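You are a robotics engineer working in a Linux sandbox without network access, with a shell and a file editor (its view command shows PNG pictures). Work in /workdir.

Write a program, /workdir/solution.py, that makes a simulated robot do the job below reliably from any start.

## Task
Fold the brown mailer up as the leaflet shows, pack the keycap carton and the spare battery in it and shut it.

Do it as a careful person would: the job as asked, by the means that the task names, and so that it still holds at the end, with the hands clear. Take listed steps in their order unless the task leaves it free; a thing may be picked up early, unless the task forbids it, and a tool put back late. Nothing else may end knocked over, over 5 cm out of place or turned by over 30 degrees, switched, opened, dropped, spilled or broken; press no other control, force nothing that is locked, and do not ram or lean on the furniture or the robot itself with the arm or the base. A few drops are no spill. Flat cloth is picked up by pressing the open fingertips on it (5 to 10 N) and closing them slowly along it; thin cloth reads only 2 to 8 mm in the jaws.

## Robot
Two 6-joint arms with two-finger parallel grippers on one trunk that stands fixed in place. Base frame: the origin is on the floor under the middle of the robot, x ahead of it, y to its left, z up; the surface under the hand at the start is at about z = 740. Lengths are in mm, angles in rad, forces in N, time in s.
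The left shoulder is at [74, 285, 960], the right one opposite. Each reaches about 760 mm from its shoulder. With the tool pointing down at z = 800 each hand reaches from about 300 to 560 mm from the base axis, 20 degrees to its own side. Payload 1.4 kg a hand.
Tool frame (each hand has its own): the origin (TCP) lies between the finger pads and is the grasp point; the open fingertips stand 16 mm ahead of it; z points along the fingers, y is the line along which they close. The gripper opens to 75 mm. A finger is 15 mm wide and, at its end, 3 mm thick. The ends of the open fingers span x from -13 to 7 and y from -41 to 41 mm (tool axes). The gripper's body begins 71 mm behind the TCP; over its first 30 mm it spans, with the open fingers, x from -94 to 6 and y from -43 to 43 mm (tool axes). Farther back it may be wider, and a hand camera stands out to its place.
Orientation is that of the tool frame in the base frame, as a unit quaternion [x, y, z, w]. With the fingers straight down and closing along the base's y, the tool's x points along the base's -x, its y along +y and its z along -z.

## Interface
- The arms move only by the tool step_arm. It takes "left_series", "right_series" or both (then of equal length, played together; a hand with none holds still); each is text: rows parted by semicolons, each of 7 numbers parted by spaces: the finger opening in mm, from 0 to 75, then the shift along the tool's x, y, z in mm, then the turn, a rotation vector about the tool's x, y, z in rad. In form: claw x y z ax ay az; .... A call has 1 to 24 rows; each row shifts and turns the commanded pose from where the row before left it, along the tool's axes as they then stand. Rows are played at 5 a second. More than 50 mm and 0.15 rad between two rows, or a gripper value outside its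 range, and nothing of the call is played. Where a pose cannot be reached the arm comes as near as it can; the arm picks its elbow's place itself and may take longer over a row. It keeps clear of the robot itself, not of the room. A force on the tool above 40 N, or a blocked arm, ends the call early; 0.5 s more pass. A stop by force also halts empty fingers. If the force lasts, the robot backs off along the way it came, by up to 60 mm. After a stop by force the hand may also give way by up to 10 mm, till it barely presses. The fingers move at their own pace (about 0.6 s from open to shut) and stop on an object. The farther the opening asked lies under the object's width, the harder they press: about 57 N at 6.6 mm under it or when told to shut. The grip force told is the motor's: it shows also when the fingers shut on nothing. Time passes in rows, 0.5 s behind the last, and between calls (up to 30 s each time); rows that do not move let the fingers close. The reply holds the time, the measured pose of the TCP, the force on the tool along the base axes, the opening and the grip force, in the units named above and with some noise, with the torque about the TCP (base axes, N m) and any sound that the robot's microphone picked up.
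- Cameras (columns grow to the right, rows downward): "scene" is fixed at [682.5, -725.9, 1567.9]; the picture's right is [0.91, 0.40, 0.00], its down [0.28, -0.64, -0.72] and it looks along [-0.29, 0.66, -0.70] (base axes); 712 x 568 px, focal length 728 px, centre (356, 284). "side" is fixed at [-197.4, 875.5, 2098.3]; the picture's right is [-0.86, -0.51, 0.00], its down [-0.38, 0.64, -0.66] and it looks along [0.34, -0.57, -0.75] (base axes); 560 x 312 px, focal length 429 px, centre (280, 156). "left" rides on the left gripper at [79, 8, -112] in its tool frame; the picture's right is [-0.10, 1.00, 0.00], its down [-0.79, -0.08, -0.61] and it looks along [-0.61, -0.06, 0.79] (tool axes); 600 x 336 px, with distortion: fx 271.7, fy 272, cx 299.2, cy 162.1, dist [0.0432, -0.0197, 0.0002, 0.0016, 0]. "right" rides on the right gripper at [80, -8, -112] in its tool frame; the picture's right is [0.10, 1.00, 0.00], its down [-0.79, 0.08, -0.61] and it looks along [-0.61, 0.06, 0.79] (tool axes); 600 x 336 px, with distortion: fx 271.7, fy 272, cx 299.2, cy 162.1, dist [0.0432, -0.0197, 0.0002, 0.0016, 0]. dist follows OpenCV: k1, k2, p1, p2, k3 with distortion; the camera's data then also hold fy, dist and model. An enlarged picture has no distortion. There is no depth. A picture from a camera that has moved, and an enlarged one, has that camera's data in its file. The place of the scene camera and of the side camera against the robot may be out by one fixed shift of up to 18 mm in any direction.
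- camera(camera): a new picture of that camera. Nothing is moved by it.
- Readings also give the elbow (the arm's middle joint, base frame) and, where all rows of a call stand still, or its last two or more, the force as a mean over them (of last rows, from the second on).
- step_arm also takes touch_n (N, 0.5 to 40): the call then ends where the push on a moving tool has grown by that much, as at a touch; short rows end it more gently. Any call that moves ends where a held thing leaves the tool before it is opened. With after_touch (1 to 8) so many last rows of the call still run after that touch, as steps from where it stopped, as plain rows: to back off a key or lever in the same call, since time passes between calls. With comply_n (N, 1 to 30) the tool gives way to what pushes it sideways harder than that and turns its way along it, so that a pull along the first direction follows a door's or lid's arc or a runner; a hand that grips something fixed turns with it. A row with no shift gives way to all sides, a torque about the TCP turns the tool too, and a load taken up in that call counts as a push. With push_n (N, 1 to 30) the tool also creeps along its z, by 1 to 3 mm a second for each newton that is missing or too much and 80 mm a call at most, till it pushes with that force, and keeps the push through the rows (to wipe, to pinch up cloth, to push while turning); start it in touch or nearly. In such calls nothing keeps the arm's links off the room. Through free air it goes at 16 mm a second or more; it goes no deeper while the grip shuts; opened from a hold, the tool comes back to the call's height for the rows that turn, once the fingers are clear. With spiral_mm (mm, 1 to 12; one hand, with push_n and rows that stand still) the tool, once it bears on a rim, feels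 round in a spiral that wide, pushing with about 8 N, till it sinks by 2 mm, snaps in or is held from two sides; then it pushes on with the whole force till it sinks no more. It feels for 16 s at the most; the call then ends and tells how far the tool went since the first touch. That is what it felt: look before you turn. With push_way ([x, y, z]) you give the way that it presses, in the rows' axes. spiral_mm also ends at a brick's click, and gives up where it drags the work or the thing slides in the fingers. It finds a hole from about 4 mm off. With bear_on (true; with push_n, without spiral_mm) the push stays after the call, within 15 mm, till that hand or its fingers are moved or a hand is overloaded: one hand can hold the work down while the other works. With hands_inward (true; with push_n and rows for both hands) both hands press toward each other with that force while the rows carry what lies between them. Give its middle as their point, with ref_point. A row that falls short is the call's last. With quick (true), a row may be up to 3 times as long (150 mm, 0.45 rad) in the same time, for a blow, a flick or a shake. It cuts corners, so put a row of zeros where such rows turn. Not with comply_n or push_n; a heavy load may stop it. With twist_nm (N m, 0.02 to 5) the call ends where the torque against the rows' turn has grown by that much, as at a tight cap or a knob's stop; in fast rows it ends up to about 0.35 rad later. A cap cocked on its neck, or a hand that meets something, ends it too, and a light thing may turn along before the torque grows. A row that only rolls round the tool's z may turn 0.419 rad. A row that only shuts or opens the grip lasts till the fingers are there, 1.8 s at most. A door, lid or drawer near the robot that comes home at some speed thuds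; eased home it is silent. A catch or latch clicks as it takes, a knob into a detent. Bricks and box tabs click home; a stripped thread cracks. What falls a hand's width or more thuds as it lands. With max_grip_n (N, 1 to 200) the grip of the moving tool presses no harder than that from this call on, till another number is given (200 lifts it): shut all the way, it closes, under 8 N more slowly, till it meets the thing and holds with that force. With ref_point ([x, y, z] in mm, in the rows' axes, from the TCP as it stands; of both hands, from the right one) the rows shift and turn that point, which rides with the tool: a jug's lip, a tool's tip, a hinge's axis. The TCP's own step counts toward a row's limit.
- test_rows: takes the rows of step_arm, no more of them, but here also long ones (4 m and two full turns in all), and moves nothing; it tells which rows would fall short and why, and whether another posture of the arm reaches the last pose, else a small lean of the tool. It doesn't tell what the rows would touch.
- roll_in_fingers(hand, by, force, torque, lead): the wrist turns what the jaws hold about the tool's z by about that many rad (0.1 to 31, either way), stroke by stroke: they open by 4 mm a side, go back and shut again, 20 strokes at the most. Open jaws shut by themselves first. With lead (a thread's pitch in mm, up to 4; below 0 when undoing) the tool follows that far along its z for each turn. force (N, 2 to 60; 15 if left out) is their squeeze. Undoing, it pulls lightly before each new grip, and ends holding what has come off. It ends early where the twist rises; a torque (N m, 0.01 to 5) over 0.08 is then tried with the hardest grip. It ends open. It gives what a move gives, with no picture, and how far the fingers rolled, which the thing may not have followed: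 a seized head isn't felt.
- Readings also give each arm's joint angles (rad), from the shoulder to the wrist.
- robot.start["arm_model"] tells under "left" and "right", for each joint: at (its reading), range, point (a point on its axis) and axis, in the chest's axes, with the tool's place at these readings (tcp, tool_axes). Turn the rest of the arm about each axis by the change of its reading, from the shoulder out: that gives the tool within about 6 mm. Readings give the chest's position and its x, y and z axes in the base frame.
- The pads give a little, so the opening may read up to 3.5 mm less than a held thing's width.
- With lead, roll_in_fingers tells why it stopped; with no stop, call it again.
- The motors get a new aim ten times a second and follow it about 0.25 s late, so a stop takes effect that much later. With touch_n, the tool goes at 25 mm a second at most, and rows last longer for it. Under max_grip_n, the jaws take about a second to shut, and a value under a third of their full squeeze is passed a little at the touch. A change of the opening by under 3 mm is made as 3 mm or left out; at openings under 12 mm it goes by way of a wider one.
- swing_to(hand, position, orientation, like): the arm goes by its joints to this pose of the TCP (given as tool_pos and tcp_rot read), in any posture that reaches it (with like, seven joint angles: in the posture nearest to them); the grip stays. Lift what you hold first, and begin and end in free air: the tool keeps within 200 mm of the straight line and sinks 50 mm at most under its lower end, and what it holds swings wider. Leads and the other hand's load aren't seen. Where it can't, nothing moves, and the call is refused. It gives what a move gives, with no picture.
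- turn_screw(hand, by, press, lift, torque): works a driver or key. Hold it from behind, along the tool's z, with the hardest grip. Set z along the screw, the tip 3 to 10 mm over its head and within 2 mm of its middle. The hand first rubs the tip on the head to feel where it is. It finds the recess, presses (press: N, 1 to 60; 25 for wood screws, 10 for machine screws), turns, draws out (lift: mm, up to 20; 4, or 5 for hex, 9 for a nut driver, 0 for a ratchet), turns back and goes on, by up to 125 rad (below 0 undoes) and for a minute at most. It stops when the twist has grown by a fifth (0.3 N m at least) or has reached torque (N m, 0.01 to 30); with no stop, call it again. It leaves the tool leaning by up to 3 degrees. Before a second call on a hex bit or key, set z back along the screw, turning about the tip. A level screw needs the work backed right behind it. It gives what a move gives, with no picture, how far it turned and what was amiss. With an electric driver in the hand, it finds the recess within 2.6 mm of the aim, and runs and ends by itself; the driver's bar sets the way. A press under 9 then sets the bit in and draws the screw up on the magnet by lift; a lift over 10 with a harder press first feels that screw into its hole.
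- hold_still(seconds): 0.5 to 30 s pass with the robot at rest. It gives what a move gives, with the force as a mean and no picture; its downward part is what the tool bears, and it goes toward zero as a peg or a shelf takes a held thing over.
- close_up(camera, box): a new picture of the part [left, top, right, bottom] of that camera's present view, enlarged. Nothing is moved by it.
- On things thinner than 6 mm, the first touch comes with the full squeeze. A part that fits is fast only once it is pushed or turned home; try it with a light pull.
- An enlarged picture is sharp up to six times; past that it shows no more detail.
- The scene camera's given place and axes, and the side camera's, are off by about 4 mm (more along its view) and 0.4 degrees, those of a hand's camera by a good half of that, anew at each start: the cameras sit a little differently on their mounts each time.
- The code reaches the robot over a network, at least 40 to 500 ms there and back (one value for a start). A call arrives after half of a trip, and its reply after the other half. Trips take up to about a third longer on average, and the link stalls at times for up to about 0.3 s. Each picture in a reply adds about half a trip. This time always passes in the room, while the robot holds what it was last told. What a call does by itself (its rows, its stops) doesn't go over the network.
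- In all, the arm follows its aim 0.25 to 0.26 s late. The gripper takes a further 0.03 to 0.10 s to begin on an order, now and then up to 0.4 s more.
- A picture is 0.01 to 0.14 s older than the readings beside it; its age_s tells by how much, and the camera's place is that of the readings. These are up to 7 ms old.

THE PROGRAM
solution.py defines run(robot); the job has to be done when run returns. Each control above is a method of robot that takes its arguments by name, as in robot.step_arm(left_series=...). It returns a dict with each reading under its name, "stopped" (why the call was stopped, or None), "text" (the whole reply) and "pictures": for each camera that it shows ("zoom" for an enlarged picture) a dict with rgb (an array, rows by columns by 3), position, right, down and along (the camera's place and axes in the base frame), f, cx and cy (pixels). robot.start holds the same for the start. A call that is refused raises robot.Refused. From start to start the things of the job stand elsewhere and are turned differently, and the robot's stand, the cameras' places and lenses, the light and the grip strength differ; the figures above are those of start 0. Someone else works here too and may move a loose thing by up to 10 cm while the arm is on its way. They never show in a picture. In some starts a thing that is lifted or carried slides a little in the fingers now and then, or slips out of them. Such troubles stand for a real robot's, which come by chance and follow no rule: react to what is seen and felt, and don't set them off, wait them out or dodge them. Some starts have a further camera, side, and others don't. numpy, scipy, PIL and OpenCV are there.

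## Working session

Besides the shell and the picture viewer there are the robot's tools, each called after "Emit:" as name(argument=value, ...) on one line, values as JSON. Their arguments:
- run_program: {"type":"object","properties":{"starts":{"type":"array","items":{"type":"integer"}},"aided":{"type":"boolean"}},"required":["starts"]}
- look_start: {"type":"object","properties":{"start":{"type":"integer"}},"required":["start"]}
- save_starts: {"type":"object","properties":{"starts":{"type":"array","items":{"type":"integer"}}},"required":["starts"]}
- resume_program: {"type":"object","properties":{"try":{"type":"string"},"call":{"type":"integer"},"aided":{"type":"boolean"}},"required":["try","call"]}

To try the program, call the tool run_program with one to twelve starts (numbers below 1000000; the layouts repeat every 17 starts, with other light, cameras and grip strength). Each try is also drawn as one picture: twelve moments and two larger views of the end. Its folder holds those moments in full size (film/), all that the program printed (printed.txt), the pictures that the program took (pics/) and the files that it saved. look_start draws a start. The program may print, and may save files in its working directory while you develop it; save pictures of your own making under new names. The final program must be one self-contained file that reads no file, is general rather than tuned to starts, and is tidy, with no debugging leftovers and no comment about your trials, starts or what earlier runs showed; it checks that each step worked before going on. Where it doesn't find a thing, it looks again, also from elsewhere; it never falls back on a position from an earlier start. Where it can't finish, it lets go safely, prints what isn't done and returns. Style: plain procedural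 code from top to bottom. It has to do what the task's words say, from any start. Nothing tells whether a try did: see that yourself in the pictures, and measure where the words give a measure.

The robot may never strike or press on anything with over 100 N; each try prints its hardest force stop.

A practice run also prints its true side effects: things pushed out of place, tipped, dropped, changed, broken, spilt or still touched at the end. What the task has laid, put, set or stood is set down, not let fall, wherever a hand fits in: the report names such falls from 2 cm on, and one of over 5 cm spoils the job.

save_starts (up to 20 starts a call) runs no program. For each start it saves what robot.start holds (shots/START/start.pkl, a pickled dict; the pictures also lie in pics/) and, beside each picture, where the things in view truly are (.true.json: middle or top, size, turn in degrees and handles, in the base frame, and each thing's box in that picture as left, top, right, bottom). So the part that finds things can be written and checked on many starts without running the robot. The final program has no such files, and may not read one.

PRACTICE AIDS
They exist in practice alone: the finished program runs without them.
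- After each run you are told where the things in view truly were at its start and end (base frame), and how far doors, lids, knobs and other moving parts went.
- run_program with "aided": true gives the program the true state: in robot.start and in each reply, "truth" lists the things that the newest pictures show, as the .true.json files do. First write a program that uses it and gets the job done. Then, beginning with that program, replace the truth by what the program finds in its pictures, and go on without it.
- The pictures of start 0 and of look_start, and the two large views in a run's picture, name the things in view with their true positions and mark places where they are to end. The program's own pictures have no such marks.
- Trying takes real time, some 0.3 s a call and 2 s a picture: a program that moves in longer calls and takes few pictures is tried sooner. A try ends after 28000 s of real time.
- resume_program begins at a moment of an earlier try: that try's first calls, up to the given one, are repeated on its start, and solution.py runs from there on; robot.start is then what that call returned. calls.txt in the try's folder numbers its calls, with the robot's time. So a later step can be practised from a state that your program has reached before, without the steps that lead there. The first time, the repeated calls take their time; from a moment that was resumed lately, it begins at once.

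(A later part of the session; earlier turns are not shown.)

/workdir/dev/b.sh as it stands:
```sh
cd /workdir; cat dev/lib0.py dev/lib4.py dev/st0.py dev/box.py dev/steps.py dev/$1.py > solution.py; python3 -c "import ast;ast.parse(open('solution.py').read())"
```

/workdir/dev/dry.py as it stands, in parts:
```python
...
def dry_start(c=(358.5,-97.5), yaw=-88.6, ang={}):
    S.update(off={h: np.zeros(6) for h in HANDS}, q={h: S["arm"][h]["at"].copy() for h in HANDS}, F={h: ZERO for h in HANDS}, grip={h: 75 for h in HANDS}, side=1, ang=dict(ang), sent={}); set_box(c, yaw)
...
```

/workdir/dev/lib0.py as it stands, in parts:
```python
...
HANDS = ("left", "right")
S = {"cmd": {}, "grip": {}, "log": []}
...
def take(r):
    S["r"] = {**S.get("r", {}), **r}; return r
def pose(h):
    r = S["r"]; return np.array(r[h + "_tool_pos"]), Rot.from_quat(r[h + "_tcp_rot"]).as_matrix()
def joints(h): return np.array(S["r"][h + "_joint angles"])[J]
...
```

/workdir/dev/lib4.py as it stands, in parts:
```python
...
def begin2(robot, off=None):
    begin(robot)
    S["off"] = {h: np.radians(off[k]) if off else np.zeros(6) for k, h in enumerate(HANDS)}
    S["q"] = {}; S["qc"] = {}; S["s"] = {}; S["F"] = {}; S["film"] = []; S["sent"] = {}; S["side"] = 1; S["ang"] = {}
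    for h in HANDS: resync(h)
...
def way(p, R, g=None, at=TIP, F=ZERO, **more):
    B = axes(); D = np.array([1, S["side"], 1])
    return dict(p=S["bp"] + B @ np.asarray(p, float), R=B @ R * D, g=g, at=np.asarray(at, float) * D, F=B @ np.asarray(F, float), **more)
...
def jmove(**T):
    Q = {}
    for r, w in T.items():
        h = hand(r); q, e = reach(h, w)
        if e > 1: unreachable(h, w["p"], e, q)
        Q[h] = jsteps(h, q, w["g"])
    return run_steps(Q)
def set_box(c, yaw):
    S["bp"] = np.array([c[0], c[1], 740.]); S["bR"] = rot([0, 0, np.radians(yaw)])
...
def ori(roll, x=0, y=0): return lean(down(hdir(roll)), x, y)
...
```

View /workdir/pics/v.png

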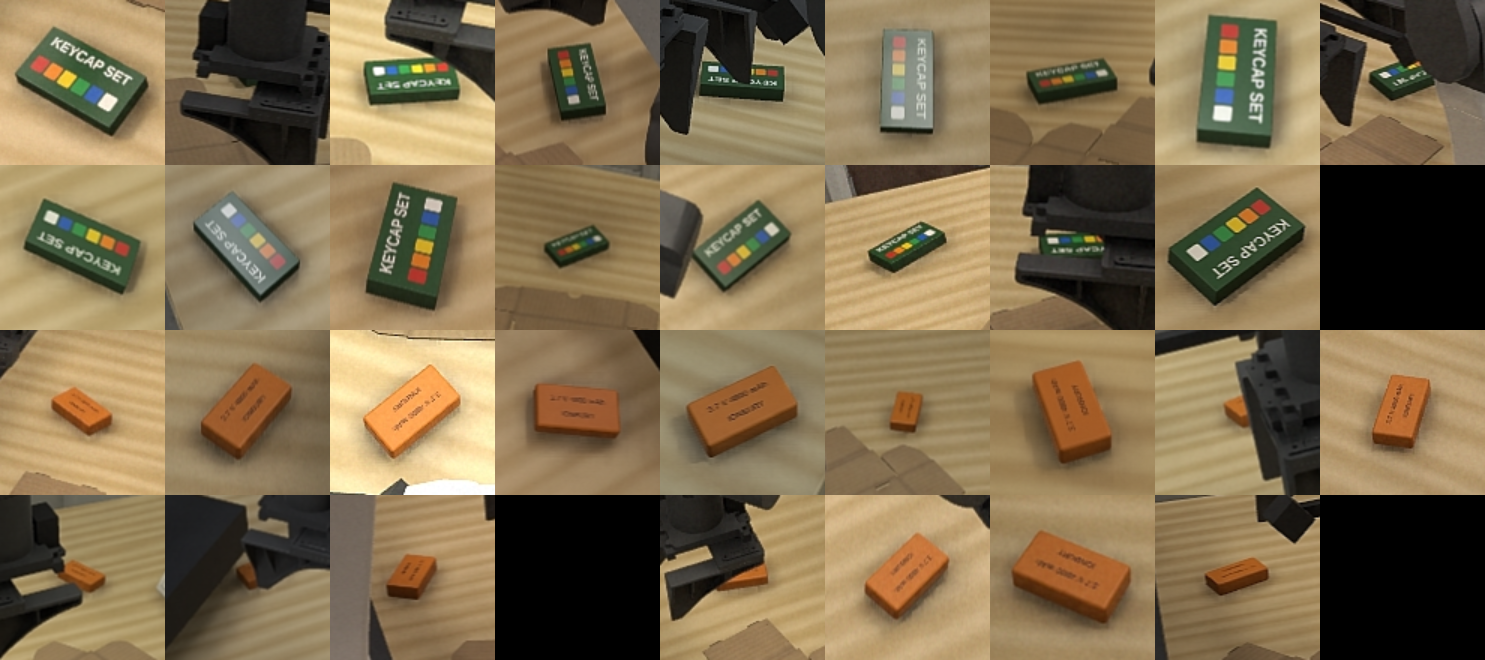

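```bash
cd /workdir; cat > dev/e28.py <<'E'
VIEWS = [([330, -40, 210], (0, 0, 0)), ([300, -70, 200], (-90, 0, 5)), ([130, -80, 200], (-90, 0, 0)), ([150, 0, 170], (0, 10, 0)), ([150, 50, 150], (45, 15, 5)),
         ([170, -10, 110], (0, 35, 0)), ([130, -70, 130], (-45, 20, -20)), ([110, -20, 150], (-150, 25, -5))]
def seq():
    set_box([370, 0], -90)
    for i, (p, o) in enumerate(VIEWS):
        S["side"] = -1; a = way(p, ori(*o), 0); S["side"] = 1; b = way(p, ori(*o), 0)
        jmove(left=a, right=b)
        if "robot" not in S: continue
        for c in ("left", "right") + (("scene",) if i in (0, 3) else ()):
            r = take(S["robot"].camera(camera=c))
            S["film"].append(("v%d" % i, c, r["pictures"][c], r.get("truth"), {h: (joints(h), pose(h), S["r"][h + "_grip_width"]) for h in HANDS}))
def main(robot):
    t0 = time.time(); begin2(robot); seq()
    pickle.dump(S["film"], open("film.pkl", "wb")); pickle.dump(robot.start, open("start.pkl", "wb")); print(S["r"]["t"], time.time() - t0)
E
python3 - <<'E'
exec(open('/workdir/dev/dry.py').read()); exec(open('/workdir/dev/e28.py').read())
dry_start(); seq()
E
sh dev/b.sh e28
```

```text
  line 7 rows 13       
  line 7 rows 13 l-lim0.24(j3) r-lim0.24(j3)      
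  line 7 rows 5 l-lim0.25(j3) r-lim0.25(j3)      
  line 7 rows 13       
  line 7 rows 7 l-lim0.07(j5) r-lim0.07(j5)      
  line 7 rows 7 l-lim0.17(j5) r-lim0.17(j5)      
  line 7 rows 8       
  line 7 rows 16       
```

Emit:
run_program(starts=[0,1,2,4,5,7,9,10,12,13,14,15], aided=true)

```text
start 0: the program ran to its end; ended at 26 s after 26 calls; force stops 0; side effects: none; picture: runs/067_start0/film.png
truly, at the start (base frame, mm): brown mailer middle [357.0, -96.0, 741.0], turned -88.0 degrees; keycap carton middle [335.0, -398.0, 748.0], turned -5.0 degrees; brown mailer inside top [361.0, -96.0, 743.0], turned -88.0 degrees; spare battery middle [322.0, 237.0, 749.0], turned -27.0 degrees; brown mailer left front ear middle [271.0, 10.0, 741.0], turned to -0.0 degrees (shut 90.0, open 0.0); brown mailer left outer wall middle [354.0, 23.0, 741.0], turned to -0.0 degrees (shut 90.0, open 0.0); brown mailer left wall top middle [353.0, 56.0, 741.0], turned to 0.0 degrees (shut 90.0, open 0.0); brown mailer left inner wall middle [352.0, 90.0, 741.0], turned to 0.0 degrees (shut 90.0, open 0.0); brown mailer front wall middle [273.0, -99.0, 741.0], turned to 0.0 degrees (shut 90.0, open 0.0); brown mailer left back ear middle [437.0, 15.0, 741.0], turned to 0.0 degrees (shut 90.0, open 0.0); brown mailer back wall middle [442.0, -94.0, 741.0], turned to -0.0 degrees (shut 90.0, open 0.0); brown mailer right front ear middle [277.0, -207.0, 741.0], turned to -0.0 degrees (shut 90.0, open 0.0); brown mailer left lid wing middle [522.0, 8.0, 741.0], turned to 0.0 degrees (shut 90.0, open 0.0); brown mailer right outer wall middle [360.0, -215.0, 741.0], turned to -0.0 degrees (shut 90.0, open 0.0); brown mailer lid middle [524.0, -92.0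, 741.0], turned to -0.0 degrees (shut 90.0, open 0.0); brown mailer right back ear middle [443.0, -203.0, 741.0], turned to 0.0 degrees (shut 90.0, open 0.0)
truly, at the end (base frame, mm): brown mailer middle [357.0, -96.0, 741.0], turned -88.0 degrees; keycap carton middle [335.0, -398.0, 748.0], turned -5.0 degrees; brown mailer inside top [361.0, -96.0, 743.0], turned -88.0 degrees; spare battery middle [322.0, 237.0, 749.0], turned -27.0 degrees; brown mailer left inner wall middle [352.0, 90.0, 741.0], turned to 0.0 degrees (shut 90.0, open 0.0); brown mailer left wall top middle [353.0, 56.0, 741.0], turned to 0.0 degrees (shut 90.0, open 0.0); brown mailer front wall middle [273.0, -99.0, 741.0], turned to 0.0 degrees (shut 90.0, open 0.0); brown mailer left outer wall middle [354.0, 23.0, 741.0], turned to -0.0 degrees (shut 90.0, open 0.0); brown mailer back wall middle [442.0, -94.0, 741.0], turned to -0.0 degrees (shut 90.0, open 0.0); brown mailer right outer wall middle [360.0, -215.0, 741.0], turned to -0.0 degrees (shut 90.0, open 0.0); brown mailer right front ear middle [277.0, -207.0, 741.0], turned to -0.0 degrees (shut 90.0, open 0.0); brown mailer left front ear middle [271.0, 10.0, 741.0], turned to -0.0 degrees (shut 90.0, open 0.0); brown mailer right back ear middle [443.0, -203.0, 741.0], turned to 0.0 degrees (shut 90.0, open 0.0); brown mailer right wall top middle [361.0, -249.0, 741.0], turned to 0.0 degrees (shut 90.0, open 0.0); brown mailer left back ear middle [437.0, 15.0, 741.0], turned to 0.0 degrees (shut 90.0, open 0.0); brown mailer right inner wall middle [362.0, -282.0, 741.0], turned to 0.0 degrees (shut 90.0, open 0.0)
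truly, parts that move: brown mailer left front ear turns from 90 (shut) to 0 (open) degrees: -0 at the start, -0 to -0 on the way, -0 at the end; brown mailer left outer wall turns from 90 (shut) to 0 (open) degrees: -0 at the start, -0 to -0 on the way, -0 at the end; brown mailer left wall top turns from 90 (shut) to 0 (open) degrees: 0 at the start, 0 to 0 on the way, 0 at the end; brown mailer left inner wall turns from 90 (shut) to 0 (open) degrees: 0 at the start, 0 to 0 on the way, 0 at the end; brown mailer front wall turns from 90 (shut) to 0 (open) degrees: 0 at the start, 0 to 0 on the way, 0 at the end; brown mailer left back ear turns from 90 (shut) to 0 (open) degrees: 0 at the start, 0 to 0 on the way, 0 at the end; brown mailer back wall turns from 90 (shut) to 0 (open) degrees: -0 at the start, -0 to -0 on the way, -0 at the end; brown mailer right front ear turns from 90 (shut) to 0 (open) degrees: -0 at the start, -0 to -0 on the way, -0 at the end
25.3 27.887135982513428

start 1: the program ran to its end; ended at 27 s after 26 calls; force stops 0; side effects: none; picture: runs/067_start1/film.png
truly, at the start (base frame, mm): brown mailer middle [420.0, -156.0, 741.0], turned -156.0 degrees; keycap carton middle [379.0, -470.0, 748.0], turned -143.0 degrees; brown mailer inside top [422.0, -160.0, 743.0], turned -156.0 degrees; spare battery middle [287.0, 200.0, 749.0], turned -117.0 degrees; brown mailer right lid wing middle [398.0, -350.0, 741.0], turned to 0.0 degrees (shut 90.0, open 0.0); brown mailer right back ear middle [355.0, -277.0, 741.0], turned to 0.0 degrees (shut 90.0, open 0.0); brown mailer right front ear middle [287.0, -125.0, 741.0], turned to -0.0 degrees (shut 90.0, open 0.0); brown mailer front wall middle [385.0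, -80.0, 741.0], turned to 0.0 degrees (shut 90.0, open 0.0); brown mailer lid middle [488.0, -309.0, 741.0], turned to -0.0 degrees (shut 90.0, open 0.0); brown mailer right wall top middle [280.0, -219.0, 741.0], turned to 0.0 degrees (shut 90.0, open 0.0); brown mailer right outer wall middle [311.0, -205.0, 741.0], turned to -0.0 degrees (shut 90.0, open 0.0); brown mailer back wall middle [455.0, -234.0, 741.0], turned to -0.0 degrees (shut 90.0, open 0.0); brown mailer right inner wall middle [250.0, -233.0, 741.0], turned to 0.0 degrees (shut 90.0, open 0.0); brown mailer tuck flap middle [521.0, -381.0, 741.0], turned to -0.0 degrees (shut 90.0, open 0.0); brown mailer left front ear middle [485.0, -36.0, 741.0], turned to -0.0 degrees (shut 90.0, open 0.0); brown mailer left lid wing middle [579.0, -269.0, 741.0], turned to 0.0 degrees (shut 90.0, open 0.0)
truly, at the end (base frame, mm): brown mailer middle [420.0, -156.0, 741.0], turned -156.0 degrees; keycap carton middle [379.0, -470.0, 748.0], turned -143.0 degrees; brown mailer inside top [422.0, -160.0, 743.0], turned -156.0 degrees; spare battery middle [287.0, 200.0, 749.0], turned -117.0 degrees; brown mailer front wall middle [385.0, -80.0, 741.0], turned to 0.0 degrees (shut 90.0, open 0.0); brown mailer right front ear middle [287.0, -125.0, 741.0], turned to -0.0 degrees (shut 90.0, open 0.0); brown mailer right outer wall middle [311.0, -205.0, 741.0], turned to -0.0 degrees (shut 90.0, open 0.0); brown mailer right wall top middle [280.0, -219.0, 741.0], turned to 0.0 degrees (shut 90.0, open 0.0); brown mailer right inner wall middle [250.0, -233.0, 741.0], turned to 0.0 degrees (shut 90.0, open 0.0); brown mailer back wall middle [455.0, -234.0, 741.0], turned to -0.0 degrees (shut 90.0, open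 0.0); brown mailer left front ear middle [485.0, -36.0, 741.0], turned to -0.0 degrees (shut 90.0, open 0.0); brown mailer right back ear middle [355.0, -277.0, 741.0], turned to 0.0 degrees (shut 90.0, open 0.0); brown mailer left outer wall middle [528.0, -108.0, 741.0], turned to -0.0 degrees (shut 90.0, open 0.0); brown mailer left wall top middle [559.0, -94.0, 741.0], turned to 0.0 degrees (shut 90.0, open 0.0); brown mailer left back ear middle [553.0, -188.0, 741.0], turned to 0.0 degrees (shut 90.0, open 0.0); brown mailer lid middle [488.0, -309.0, 741.0], turned to -0.0 degrees (shut 90.0, open 0.0)
truly, parts that move: brown mailer right lid wing turns from 90 (shut) to 0 (open) degrees: 0 at the start, 0 to 0 on the way, 0 at the end; brown mailer right back ear turns from 90 (shut) to 0 (open) degrees: 0 at the start, 0 to 0 on the way, 0 at the end; brown mailer right front ear turns from 90 (shut) to 0 (open) degrees: -0 at the start, -0 to -0 on the way, -0 at the end; brown mailer front wall turns from 90 (shut) to 0 (open) degrees: 0 at the start, 0 to 0 on the way, 0 at the end; brown mailer lid turns from 90 (shut) to 0 (open) degrees: -0 at the start, -0 to -0 on the way, -0 at the end; brown mailer right wall top turns from 90 (shut) to 0 (open) degrees: 0 at the start, 0 to 0 on the way, 0 at the end; brown mailer right outer wall turns from 90 (shut) to 0 (open) degrees: -0 at the start, -0 to -0 on the way, -0 at the end; brown mailer back wall turns from 90 (shut) to 0 (open) degrees: -0 at the start, -0 to -0 on the way, -0 at the end
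26.4 33.8309485912323

start 2: the program ran to its end; ended at 25 s after 26 calls; force stops 0; side effects: none; picture: runs/067_start2/film.png
truly, at the start (base frame, mm): brown mailer middle [425.0, -9.0, 741.0], turned -160.0 degrees; keycap carton middle [435.0, -382.0, 748.0], turned 26.0 degrees; brown mailer inside top [427.0, -13.0, 743.0], turned -160.0 degrees; spare battery middle [436.0, 187.0, 749.0], turned 63.0 degrees; test card middle [80.0, 540.0, 850.0], turned 3.0 degrees; brown mailer right back ear middle [351.0, -124.0, 741.0], turned to 0.0 degrees (shut 90.0, open 0.0); brown mailer right wall top middle [282.0, -61.0, 741.0], turned to -0.0 degrees (shut 90.0, open 0.0); brown mailer right inner wall middle [250.0, -73.0, 741.0], turned to -0.0 degrees (shut 90.0, open 0.0); brown mailer right lid wing middle [389.0, -201.0, 741.0], turned to 0.0 degrees (shut 90.0, open 0.0); brown mailer right outer wall middle [313.0, -50.0, 741.0], turned to -0.0 degrees (shut 90.0, open 0.0); brown mailer back wall middle [454.0, -89.0, 741.0], turned to -0.0 degrees (shut 90.0, open 0.0); brown mailer lid middle [482.0, -167.0, 741.0], turned to -0.0 degrees (shut 90.0, open 0.0); brown mailer right front ear middle [295.0, 32.0, 741.0], turned to -0.0 degrees (shut 90.0, open 0.0); brown mailer tuck flap middle [509.0, -241.0, 741.0], turned to -0.0 degrees (shut 90.0, open 0.0); brown mailer front wall middle [397.0, 70.0, 741.0], turned to 0.0 degrees (shut 90.0, open 0.0); brown mailer left back ear middle [556.0, -50.0, 741.0], turned to 0.0 degrees (shut 90.0, open 0.0)
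truly, at the end (base frame, mm): brown mailer middle [425.0, -9.0, 741.0], turned -160.0 degrees; keycap carton middle [435.0, -382.0, 748.0], turned 26.0 degrees; brown mailer inside top [427.0, -13.0, 743.0], turned -160.0 degrees; spare battery middle [436.0, 187.0, 749.0], turned 63.0 degrees; brown mailer right back ear middle [351.0, -124.0, 741.0], turned to 0.0 degrees (shut 90.0, open 0.0); brown mailer front wall middle [397.0, 70.0, 741.0], turned to 0.0 degrees (shut 90.0, open 0.0); brown mailer right outer wall middle [313.0, -50.0, 741.0], turned to -0.0 degrees (shut 90.0, open 0.0); brown mailer right wall top middle [282.0, -61.0, 741.0], turned to -0.0 degrees (shut 90.0, open 0.0); brown mailer right lid wing middle [389.0, -201.0, 741.0], turned to 0.0 degrees (shut 90.0, open 0.0); brown mailer right front ear middle [295.0, 32.0, 741.0], turned to -0.0 degrees (shut 90.0, open 0.0); brown mailer right inner wall middle [250.0, -73.0, 741.0], turned to -0.0 degrees (shut 90.0, open 0.0); brown mailer back wall middle [454.0, -89.0, 741.0], turned to -0.0 degrees (shut 90.0, open 0.0); brown mailer lid middle [482.0, -167.0, 741.0], turned to -0.0 degrees (shut 90.0, open 0.0); brown mailer left front ear middle [499.0, 106.0, 741.0], turned to -0.0 degrees (shut 90.0, open 0.0); brown mailer tuck flap middle [509.0, -241.0, 741.0], turned to -0.0 degrees (shut 90.0, open 0.0); brown mailer left outer wall middle [537.0, 31.0, 741.0], turned to -0.0 degrees (shut 90.0, open 0.0)
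truly, parts that move: brown mailer right back ear turns from 90 (shut) to 0 (open) degrees: 0 at the start, 0 to 0 on the way, 0 at the end; brown mailer right wall top turns from 90 (shut) to 0 (open) degrees: -0 at the start, -0 to -0 on the way, -0 at the end; brown mailer right inner wall turns from 90 (shut) to 0 (open) degrees: -0 at the start, -0 to -0 on the way, -0 at the end; brown mailer right lid wing turns from 90 (shut) to 0 (open) degrees: 0 at the start, 0 to 0 on the way, 0 at the end; brown mailer right outer wall turns from 90 (shut) to 0 (open) degrees: -0 at the start, -0 to -0 on the way, -0 at the end; brown mailer back wall turns from 90 (shut) to 0 (open) degrees: -0 at the start, -0 to -0 on the way, -0 at the end; brown mailer lid turns from 90 (shut) to 0 (open) degrees: -0 at the start, -0 to -0 on the way, -0 at the end; brown mailer right front ear turns from 90 (shut) to 0 (open) degrees: -0 at the start, -0 to -0 on the way, -0 at the end
24.4 32.167338609695435

start 4: the program ran to its end; ended at 38 s after 26 calls; force stops 0; side effects: none; picture: runs/067_start4/film.png
truly, at the start (base frame, mm): brown mailer middle [448.0, 54.0, 741.0], turned -148.0 degrees; keycap carton middle [401.0, -377.0, 748.0], turned 19.0 degrees; brown mailer inside top [451.0, 51.0, 743.0], turned -148.0 degrees; spare battery middle [323.0, 326.0, 749.0], turned -125.0 degrees; brown mailer right inner wall middle [291.0, -45.0, 741.0], turned to 0.0 degrees (shut 90.0, open 0.0); brown mailer right wall top middle [319.0, -28.0, 741.0], turned to 0.0 degrees (shut 90.0, open 0.0); brown mailer right back ear middle [401.0, -74.0, 741.0], turned to 0.0 degrees (shut 90.0, open 0.0); brown mailer right outer wall middle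 [348.0, -9.0, 741.0], turned to -0.0 degrees (shut 90.0, open 0.0); brown mailer right lid wing middle [454.0, -141.0, 741.0], turned to 0.0 degrees (shut 90.0, open 0.0); brown mailer right front ear middle [312.0, 66.0, 741.0], turned to -0.0 degrees (shut 90.0, open 0.0); brown mailer front wall middle [404.0, 125.0, 741.0], turned to 0.0 degrees (shut 90.0, open 0.0); brown mailer back wall middle [494.0, -17.0, 741.0], turned to -0.0 degrees (shut 90.0, open 0.0); brown mailer lid middle [538.0, -88.0, 741.0], turned to -0.0 degrees (shut 90.0, open 0.0); brown mailer left front ear middle [496.0, 182.0, 741.0], turned to -0.0 degrees (shut 90.0, open 0.0); brown mailer tuck flap middle [580.0, -154.0, 741.0], turned to -0.0 degrees (shut 90.0, open 0.0); brown mailer left outer wall middle [549.0, 118.0, 741.0], turned to -0.0 degrees (shut 90.0, open 0.0)
truly, at the end (base frame, mm): brown mailer middle [448.0, 54.0, 741.0], turned -148.0 degrees; keycap carton middle [401.0, -377.0, 748.0], turned 19.0 degrees; brown mailer inside top [451.0, 51.0, 743.0], turned -148.0 degrees; spare battery middle [323.0, 326.0, 749.0], turned -125.0 degrees; brown mailer right back ear middle [401.0, -74.0, 741.0], turned to 0.0 degrees (shut 90.0, open 0.0); brown mailer front wall middle [404.0, 125.0, 741.0], turned to 0.0 degrees (shut 90.0, open 0.0); brown mailer right front ear middle [312.0, 66.0, 741.0], turned to -0.0 degrees (shut 90.0, open 0.0); brown mailer right inner wall middle [291.0, -45.0, 741.0], turned to 0.0 degrees (shut 90.0, open 0.0); brown mailer right wall top middle [319.0, -28.0, 741.0], turned to 0.0 degrees (shut 90.0, open 0.0); brown mailer right lid wing middle [454.0, -141.0, 741.0], turned to 0.0 degrees (shut 90.0, open 0.0); brown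 mailer right outer wall middle [348.0, -9.0, 741.0], turned to -0.0 degrees (shut 90.0, open 0.0); brown mailer left front ear middle [496.0, 182.0, 741.0], turned to -0.0 degrees (shut 90.0, open 0.0); brown mailer back wall middle [494.0, -17.0, 741.0], turned to -0.0 degrees (shut 90.0, open 0.0); brown mailer lid middle [538.0, -88.0, 741.0], turned to -0.0 degrees (shut 90.0, open 0.0); brown mailer left outer wall middle [549.0, 118.0, 741.0], turned to -0.0 degrees (shut 90.0, open 0.0); brown mailer tuck flap middle [580.0, -154.0, 741.0], turned to -0.0 degrees (shut 90.0, open 0.0)
truly, parts that move: brown mailer right inner wall turns from 90 (shut) to 0 (open) degrees: 0 at the start, 0 to 0 on the way, 0 at the end; brown mailer right wall top turns from 90 (shut) to 0 (open) degrees: 0 at the start, 0 to 0 on the way, 0 at the end; brown mailer right back ear turns from 90 (shut) to 0 (open) degrees: 0 at the start, 0 to 0 on the way, 0 at the end; brown mailer right outer wall turns from 90 (shut) to 0 (open) degrees: -0 at the start, -0 to -0 on the way, -0 at the end; brown mailer right lid wing turns from 90 (shut) to 0 (open) degrees: 0 at the start, 0 to 0 on the way, 0 at the end; brown mailer right front ear turns from 90 (shut) to 0 (open) degrees: -0 at the start, -0 to -0 on the way, -0 at the end; brown mailer front wall turns from 90 (shut) to 0 (open) degrees: 0 at the start, 0 to 0 on the way, 0 at the end; brown mailer back wall turns from 90 (shut) to 0 (open) degrees: -0 at the start, -0 to -0 on the way, -0 at the end
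36.0 36.339706897735596

start 5: the program ran to its end; ended at 36 s after 26 calls; force stops 0; side effects: none; picture: runs/067_start5/film.png
truly, at the start (base frame, mm): brown mailer middle [495.0, 5.0, 741.0], turned 118.0 degrees; keycap carton middle [457.0, -424.0, 748.0], turned -98.0 degrees; brown mailer inside top [491.0, 3.0, 743.0], turned 118.0 degrees; spare battery middle [529.0, 231.0, 749.0], turned -106.0 degrees; brown mailer tuck flap middle [277.0, -111.0, 741.0], turned to -0.0 degrees (shut 90.0, open 0.0); brown mailer lid middle [347.0, -74.0, 741.0], turned to -0.0 degrees (shut 90.0, open 0.0); brown mailer left lid wing middle [394.0, -162.0, 741.0], turned to 0.0 degrees (shut 90.0, open 0.0); brown mailer right lid wing middle [300.0, 14.0, 741.0], turned to 0.0 degrees (shut 90.0, open 0.0); brown mailer back wall middle [420.0, -35.0, 741.0], turned to -0.0 degrees (shut 90.0, open 0.0); brown mailer left back ear middle [473.0, -130.0, 741.0], turned to 0.0 degrees (shut 90.0, open 0.0); brown mailer right back ear middle [370.0, 62.0, 741.0], turned to 0.0 degrees (shut 90.0, open 0.0); brown mailer left outer wall middle [551.0, -100.0, 741.0], turned to -0.0 degrees (shut 90.0, open 0.0); brown mailer right inner wall middle [407.0, 169.0, 741.0], turned to 0.0 degrees (shut 90.0, open 0.0); brown mailer left wall top middle [567.0, -129.0, 741.0], turned to 0.0 degrees (shut 90.0, open 0.0); pass stamp middle [0.0, 690.0, 889.0], turned 0.0 degrees; brown mailer left inner wall middle [583.0, -159.0, 741.0], turned to 0.0 degrees (shut 90.0, open 0.0)
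truly, at the end (base frame, mm): brown mailer middle [495.0, 5.0, 741.0], turned 118.0 degrees; keycap carton middle [457.0, -424.0, 748.0], turned -98.0 degrees; brown mailer inside top [491.0, 3.0, 743.0], turned 118.0 degrees; spare battery middle [529.0, 231.0, 749.0], turned -106.0 degrees; brown mailer lid middle [347.0, -74.0, 741.0], turned to -0.0 degrees (shut 90.0, open 0.0); brown mailer right back ear middle [370.0, 62.0, 741.0], turned to 0.0 degrees (shut 90.0, open 0.0); brown mailer left lid wing middle [394.0, -162.0, 741.0], turned to 0.0 degrees (shut 90.0, open 0.0); brown mailer tuck flap middle [277.0, -111.0, 741.0], turned to -0.0 degrees (shut 90.0, open 0.0); brown mailer right inner wall middle [407.0, 169.0, 741.0], turned to 0.0 degrees (shut 90.0, open 0.0); brown mailer right wall top middle [423.0, 140.0, 741.0], turned to 0.0 degrees (shut 90.0, open 0.0); brown mailer right outer wall middle [439.0, 110.0, 741.0], turned to -0.0 degrees (shut 90.0, open 0.0); brown mailer right lid wing middle [300.0, 14.0, 741.0], turned to 0.0 degrees (shut 90.0, open 0.0); brown mailer back wall middle [420.0, -35.0, 741.0], turned to -0.0 degrees (shut 90.0, open 0.0); brown mailer left back ear middle [473.0, -130.0, 741.0], turned to 0.0 degrees (shut 90.0, open 0.0); brown mailer right front ear middle [517.0, 140.0, 741.0], turned to -0.0 degrees (shut 90.0, open 0.0); brown mailer left outer wall middle [551.0, -100.0, 741.0], turned to -0.0 degrees (shut 90.0, open 0.0)
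truly, parts that move: brown mailer tuck flap turns from 90 (shut) to 0 (open) degrees: -0 at the start, -0 to -0 on the way, -0 at the end; brown mailer lid turns from 90 (shut) to 0 (open) degrees: -0 at the start, -0 to -0 on the way, -0 at the end; brown mailer left lid wing turns from 90 (shut) to 0 (open) degrees: 0 at the start, 0 to 0 on the way, 0 at the end; brown mailer right lid wing turns from 90 (shut) to 0 (open) degrees: 0 at the start, 0 to 0 on the way, 0 at the end; brown mailer back wall turns from 90 (shut) to 0 (open) degrees: -0 at the start, -0 to -0 on the way, -0 at the end; brown mailer left back ear turns from 90 (shut) to 0 (open) degrees: 0 at the start, 0 to 0 on the way, 0 at the end; brown mailer right back ear turns from 90 (shut) to 0 (open) degrees: 0 at the start, 0 to 0 on the way, 0 at the end; brown mailer left outer wall turns from 90 (shut) to 0 (open) degrees: -0 at the start, -0 to -0 on the way, -0 at the end
34.6 41.09035873413086

start 7: the program ran to its end; ended at 35 s after 26 calls; force stops 0; side effects: none; picture: runs/067_start7/film.png
truly, at the start (base frame, mm): brown mailer middle [460.0, 38.0, 741.0], turned -42.0 degrees; keycap carton middle [408.0, -300.0, 748.0], turned -119.0 degrees; brown mailer inside top [462.0, 41.0, 743.0], turned -42.0 degrees; spare battery middle [399.0, 402.0, 749.0], turned 17.0 degrees; brown mailer left wall top middle [347.0, 141.0, 741.0], turned to 0.0 degrees (shut 90.0, open 0.0); brown mailer left inner wall middle [322.0, 163.0, 741.0], turned to 0.0 degrees (shut 90.0, open 0.0); brown mailer left outer wall middle [372.0, 118.0, 741.0], turned to -0.0 degrees (shut 90.0, open 0.0); brown mailer left back ear middle [435.0, 172.0, 741.0], turned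 to 0.0 degrees (shut 90.0, open 0.0); brown mailer left front ear middle [323.0, 50.0, 741.0], turned to -0.0 degrees (shut 90.0, open 0.0); brown mailer left lid wing middle [499.0, 229.0, 741.0], turned to 0.0 degrees (shut 90.0, open 0.0); brown mailer back wall middle [517.0, 100.0, 741.0], turned to -0.0 degrees (shut 90.0, open 0.0); brown mailer front wall middle [403.0, -24.0, 741.0], turned to 0.0 degrees (shut 90.0, open 0.0); brown mailer lid middle [572.0, 162.0, 741.0], turned to -0.0 degrees (shut 90.0, open 0.0); brown mailer right front ear middle [484.0, -97.0, 741.0], turned to -0.0 degrees (shut 90.0, open 0.0); brown mailer right back ear middle [596.0, 26.0, 741.0], turned to 0.0 degrees (shut 90.0, open 0.0); brown mailer tuck flap middle [626.0, 220.0, 741.0], turned to -0.0 degrees (shut 90.0, open 0.0)
truly, at the end (base frame, mm): brown mailer middle [460.0, 38.0, 741.0], turned -42.0 degrees; keycap carton middle [408.0, -300.0, 748.0], turned -119.0 degrees; brown mailer inside top [462.0, 41.0, 743.0], turned -42.0 degrees; spare battery middle [399.0, 402.0, 749.0], turned 17.0 degrees; brown mailer left wall top middle [347.0, 141.0, 741.0], turned to 0.0 degrees (shut 90.0, open 0.0); brown mailer left outer wall middle [372.0, 118.0, 741.0], turned to -0.0 degrees (shut 90.0, open 0.0); brown mailer left inner wall middle [322.0, 163.0, 741.0], turned to 0.0 degrees (shut 90.0, open 0.0); brown mailer left front ear middle [323.0, 50.0, 741.0], turned to -0.0 degrees (shut 90.0, open 0.0); brown mailer left back ear middle [435.0, 172.0, 741.0], turned to 0.0 degrees (shut 90.0, open 0.0); brown mailer front wall middle [403.0, -24.0, 741.0], turned to 0.0 degrees (shut 90.0, open 0.0); brown mailer right front ear middle [484.0, -97.0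, 741.0], turned to -0.0 degrees (shut 90.0, open 0.0); brown mailer back wall middle [517.0, 100.0, 741.0], turned to -0.0 degrees (shut 90.0, open 0.0); brown mailer left lid wing middle [499.0, 229.0, 741.0], turned to 0.0 degrees (shut 90.0, open 0.0); brown mailer right outer wall middle [548.0, -42.0, 741.0], turned to -0.0 degrees (shut 90.0, open 0.0); brown mailer lid middle [572.0, 162.0, 741.0], turned to -0.0 degrees (shut 90.0, open 0.0); brown mailer right wall top middle [573.0, -65.0, 741.0], turned to 0.0 degrees (shut 90.0, open 0.0)
truly, parts that move: brown mailer left wall top turns from 90 (shut) to 0 (open) degrees: 0 at the start, 0 to 0 on the way, 0 at the end; brown mailer left inner wall turns from 90 (shut) to 0 (open) degrees: 0 at the start, 0 to 0 on the way, 0 at the end; brown mailer left outer wall turns from 90 (shut) to 0 (open) degrees: -0 at the start, -0 to -0 on the way, -0 at the end; brown mailer left back ear turns from 90 (shut) to 0 (open) degrees: 0 at the start, 0 to 0 on the way, 0 at the end; brown mailer left front ear turns from 90 (shut) to 0 (open) degrees: -0 at the start, -0 to -0 on the way, -0 at the end; brown mailer left lid wing turns from 90 (shut) to 0 (open) degrees: 0 at the start, 0 to 0 on the way, 0 at the end; brown mailer back wall turns from 90 (shut) to 0 (open) degrees: -0 at the start, -0 to -0 on the way, -0 at the end; brown mailer front wall turns from 90 (shut) to 0 (open) degrees: 0 at the start, 0 to 0 on the way, 0 at the end
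33.8 36.03332877159119

start 9: the program ran to its end; ended at 23 s after 26 calls; force stops 0; side effects: none; picture: runs/067_start9/film.png
truly, at the start (base frame, mm): brown mailer middle [355.0, -53.0, 741.0], turned -68.0 degrees; keycap carton middle [447.0, -461.0, 748.0], turned 133.0 degrees; brown mailer inside top [359.0, -52.0, 743.0], turned -68.0 degrees; spare battery middle [586.0, 277.0, 749.0], turned -61.0 degrees; test card middle [80.0, 540.0, 850.0], turned 3.0 degrees; brown mailer right front ear middle [318.0, -185.0, 741.0], turned to -0.0 degrees (shut 90.0, open 0.0); brown mailer front wall middle [277.0, -84.0, 741.0], turned to 0.0 degrees (shut 90.0, open 0.0); brown mailer right outer wall middle [399.0, -164.0, 741.0], turned to -0.0 degrees (shut 90.0, open 0.0); brown mailer right wall top middle [412.0, -195.0, 741.0], turned to 0.0 degrees (shut 90.0, open 0.0); brown mailer right inner wall middle [424.0, -226.0, 741.0], turned to 0.0 degrees (shut 90.0, open 0.0); brown mailer left front ear middle [238.0, 17.0, 741.0], turned to -0.0 degrees (shut 90.0, open 0.0); brown mailer right back ear middle [473.0, -123.0, 741.0], turned to 0.0 degrees (shut 90.0, open 0.0); brown mailer back wall middle [434.0, -22.0, 741.0], turned to -0.0 degrees (shut 90.0, open 0.0); brown mailer left outer wall middle [311.0, 57.0, 741.0], turned to -0.0 degrees (shut 90.0, open 0.0); brown mailer left inner wall middle [286.0, 120.0, 741.0], turned to 0.0 degrees (shut 90.0, open 0.0); brown mailer left wall top middle [299.0, 89.0, 741.0], turned to 0.0 degrees (shut 90.0, open 0.0)
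truly, at the end (base frame, mm): brown mailer middle [355.0, -53.0, 741.0], turned -68.0 degrees; keycap carton middle [447.0, -461.0, 748.0], turned 133.0 degrees; brown mailer inside top [359.0, -52.0, 743.0], turned -68.0 degrees; spare battery middle [586.0, 277.0, 749.0], turned -61.0 degrees; brown mailer right outer wall middle [399.0, -164.0, 741.0], turned to -0.0 degrees (shut 90.0, open 0.0); brown mailer left wall top middle [299.0, 89.0, 741.0], turned to 0.0 degrees (shut 90.0, open 0.0); brown mailer right front ear middle [318.0, -185.0, 741.0], turned to -0.0 degrees (shut 90.0, open 0.0); brown mailer front wall middle [277.0, -84.0, 741.0], turned to 0.0 degrees (shut 90.0, open 0.0); brown mailer left back ear middle [392.0, 79.0, 741.0], turned to 0.0 degrees (shut 90.0, open 0.0); brown mailer left inner wall middle [286.0, 120.0, 741.0], turned to 0.0 degrees (shut 90.0, open 0.0); brown mailer left outer wall middle [311.0, 57.0, 741.0], turned to -0.0 degrees (shut 90.0, open 0.0); brown mailer right wall top middle [412.0, -195.0, 741.0], turned to 0.0 degrees (shut 90.0, open 0.0); brown mailer right back ear middle [473.0, -123.0, 741.0], turned to 0.0 degrees (shut 90.0, open 0.0); brown mailer back wall middle [434.0, -22.0, 741.0], turned to -0.0 degrees (shut 90.0, open 0.0); brown mailer right inner wall middle [424.0, -226.0, 741.0], turned to 0.0 degrees (shut 90.0, open 0.0); brown mailer left lid wing middle [474.0, 101.0, 741.0], turned to 0.0 degrees (shut 90.0, open 0.0)
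truly, parts that move: brown mailer right front ear turns from 90 (shut) to 0 (open) degrees: -0 at the start, -0 to -0 on the way, -0 at the end; brown mailer front wall turns from 90 (shut) to 0 (open) degrees: 0 at the start, 0 to 0 on the way, 0 at the end; brown mailer right outer wall turns from 90 (shut) to 0 (open) degrees: -0 at the start, -0 to -0 on the way, -0 at the end; brown mailer right wall top turns from 90 (shut) to 0 (open) degrees: 0 at the start, 0 to 0 on the way, 0 at the end; brown mailer right inner wall turns from 90 (shut) to 0 (open) degrees: 0 at the start, 0 to 0 on the way, 0 at the end; brown mailer left front ear turns from 90 (shut) to 0 (open) degrees: -0 at the start, -0 to -0 on the way, -0 at the end; brown mailer right back ear turns from 90 (shut) to 0 (open) degrees: 0 at the start, 0 to 0 on the way, 0 at the end; brown mailer back wall turns from 90 (shut) to 0 (open) degrees: -0 at the start, -0 to -0 on the way, -0 at the end
23.1 27.479376316070557

start 10: the program ran to its end; ended at 35 s after 26 calls; force stops 0; side effects: none; picture: runs/067_start10/film.png
truly, at the start (base frame, mm): brown mailer middle [520.0, 129.0, 741.0], turned 13.0 degrees; keycap carton middle [558.0, -89.0, 748.0], turned 154.0 degrees; brown mailer inside top [519.0, 133.0, 743.0], turned 13.0 degrees; spare battery middle [177.0, 440.0, 749.0], turned 56.0 degrees; brown mailer left lid wing middle [384.0, 270.0, 741.0], turned to 0.0 degrees (shut 90.0, open 0.0); brown mailer left back ear middle [395.0, 185.0, 741.0], turned to 0.0 degrees (shut 90.0, open 0.0); brown mailer left inner wall middle [339.0, 87.0, 741.0], turned to 0.0 degrees (shut 90.0, open 0.0); brown mailer left wall top middle [371.0, 94.0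, 741.0], turned to 0.0 degrees (shut 90.0, open 0.0); brown mailer left outer wall middle [404.0, 102.0, 741.0], turned to -0.0 degrees (shut 90.0, open 0.0); brown mailer lid middle [481.0, 292.0, 741.0], turned to -0.0 degrees (shut 90.0, open 0.0); brown mailer back wall middle [500.0, 212.0, 741.0], turned to -0.0 degrees (shut 90.0, open 0.0); brown mailer tuck flap middle [463.0, 369.0, 741.0], turned to -0.0 degrees (shut 90.0, open 0.0); brown mailer left front ear middle [433.0, 23.0, 741.0], turned to -0.0 degrees (shut 90.0, open 0.0); brown mailer right lid wing middle [578.0, 315.0, 741.0], turned to 0.0 degrees (shut 90.0, open 0.0); brown mailer right back ear middle [606.0, 235.0, 741.0], turned to 0.0 degrees (shut 90.0, open 0.0); brown mailer front wall middle [539.0, 47.0, 741.0], turned to 0.0 degrees (shut 90.0, open 0.0)
truly, at the end (base frame, mm): brown mailer middle [520.0, 129.0, 741.0], turned 13.0 degrees; keycap carton middle [558.0, -89.0, 748.0], turned 154.0 degrees; brown mailer inside top [519.0, 133.0, 743.0], turned 13.0 degrees; spare battery middle [177.0, 440.0, 749.0], turned 56.0 degrees; brown mailer left inner wall middle [339.0, 87.0, 741.0], turned to 0.0 degrees (shut 90.0, open 0.0); brown mailer left wall top middle [371.0, 94.0, 741.0], turned to 0.0 degrees (shut 90.0, open 0.0); brown mailer left outer wall middle [404.0, 102.0, 741.0], turned to -0.0 degrees (shut 90.0, open 0.0); brown mailer left back ear middle [395.0, 185.0, 741.0], turned to 0.0 degrees (shut 90.0, open 0.0); brown mailer left front ear middle [433.0, 23.0, 741.0], turned to -0.0 degrees (shut 90.0, open 0.0); brown mailer left lid wing middle [384.0, 270.0, 741.0], turned to 0.0 degrees (shut 90.0, open 0.0); brown mailer back wall middle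 [500.0, 212.0, 741.0], turned to -0.0 degrees (shut 90.0, open 0.0); brown mailer front wall middle [539.0, 47.0, 741.0], turned to 0.0 degrees (shut 90.0, open 0.0); brown mailer lid middle [481.0, 292.0, 741.0], turned to -0.0 degrees (shut 90.0, open 0.0); brown mailer tuck flap middle [463.0, 369.0, 741.0], turned to -0.0 degrees (shut 90.0, open 0.0); brown mailer right back ear middle [606.0, 235.0, 741.0], turned to 0.0 degrees (shut 90.0, open 0.0); brown mailer right outer wall middle [636.0, 157.0, 741.0], turned to -0.0 degrees (shut 90.0, open 0.0)
truly, parts that move: brown mailer left lid wing turns from 90 (shut) to 0 (open) degrees: 0 at the start, 0 to 0 on the way, 0 at the end; brown mailer left back ear turns from 90 (shut) to 0 (open) degrees: 0 at the start, 0 to 0 on the way, 0 at the end; brown mailer left inner wall turns from 90 (shut) to 0 (open) degrees: 0 at the start, 0 to 0 on the way, 0 at the end; brown mailer left wall top turns from 90 (shut) to 0 (open) degrees: 0 at the start, 0 to 0 on the way, 0 at the end; brown mailer left outer wall turns from 90 (shut) to 0 (open) degrees: -0 at the start, -0 to -0 on the way, -0 at the end; brown mailer lid turns from 90 (shut) to 0 (open) degrees: -0 at the start, -0 to -0 on the way, -0 at the end; brown mailer back wall turns from 90 (shut) to 0 (open) degrees: -0 at the start, -0 to -0 on the way, -0 at the end; brown mailer tuck flap turns from 90 (shut) to 0 (open) degrees: -0 at the start, -0 to -0 on the way, -0 at the end
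33.4 38.95236420631409

start 12: the program ran to its end; ended at 26 s after 26 calls; force stops 0; side effects: none; picture: runs/067_start12/film.png
truly, at the start (base frame, mm): brown mailer middle [503.0, -194.0, 741.0], turned 7.0 degrees; keycap carton middle [546.0, -409.0, 748.0], turned -132.0 degrees; brown mailer inside top [503.0, -190.0, 743.0], turned 7.0 degrees; spare battery middle [499.0, 344.0, 749.0], turned 18.0 degrees; test card middle [130.0, 590.0, 850.0], turned 3.0 degrees; brown mailer left front ear middle [406.0, -290.0, 741.0], turned to -0.0 degrees (shut 90.0, open 0.0); brown mailer left inner wall middle [319.0, -217.0, 741.0], turned to -0.0 degrees (shut 90.0, open 0.0); brown mailer left wall top middle [352.0, -213.0, 741.0], turned to -0.0 degrees (shut 90.0, open 0.0); brown mailer left outer wall middle [385.0, -209.0, 741.0], turned to -0.0 degrees (shut 90.0, open 0.0); pass stamp middle [0.0, 690.0, 889.0], turned 0.0 degrees
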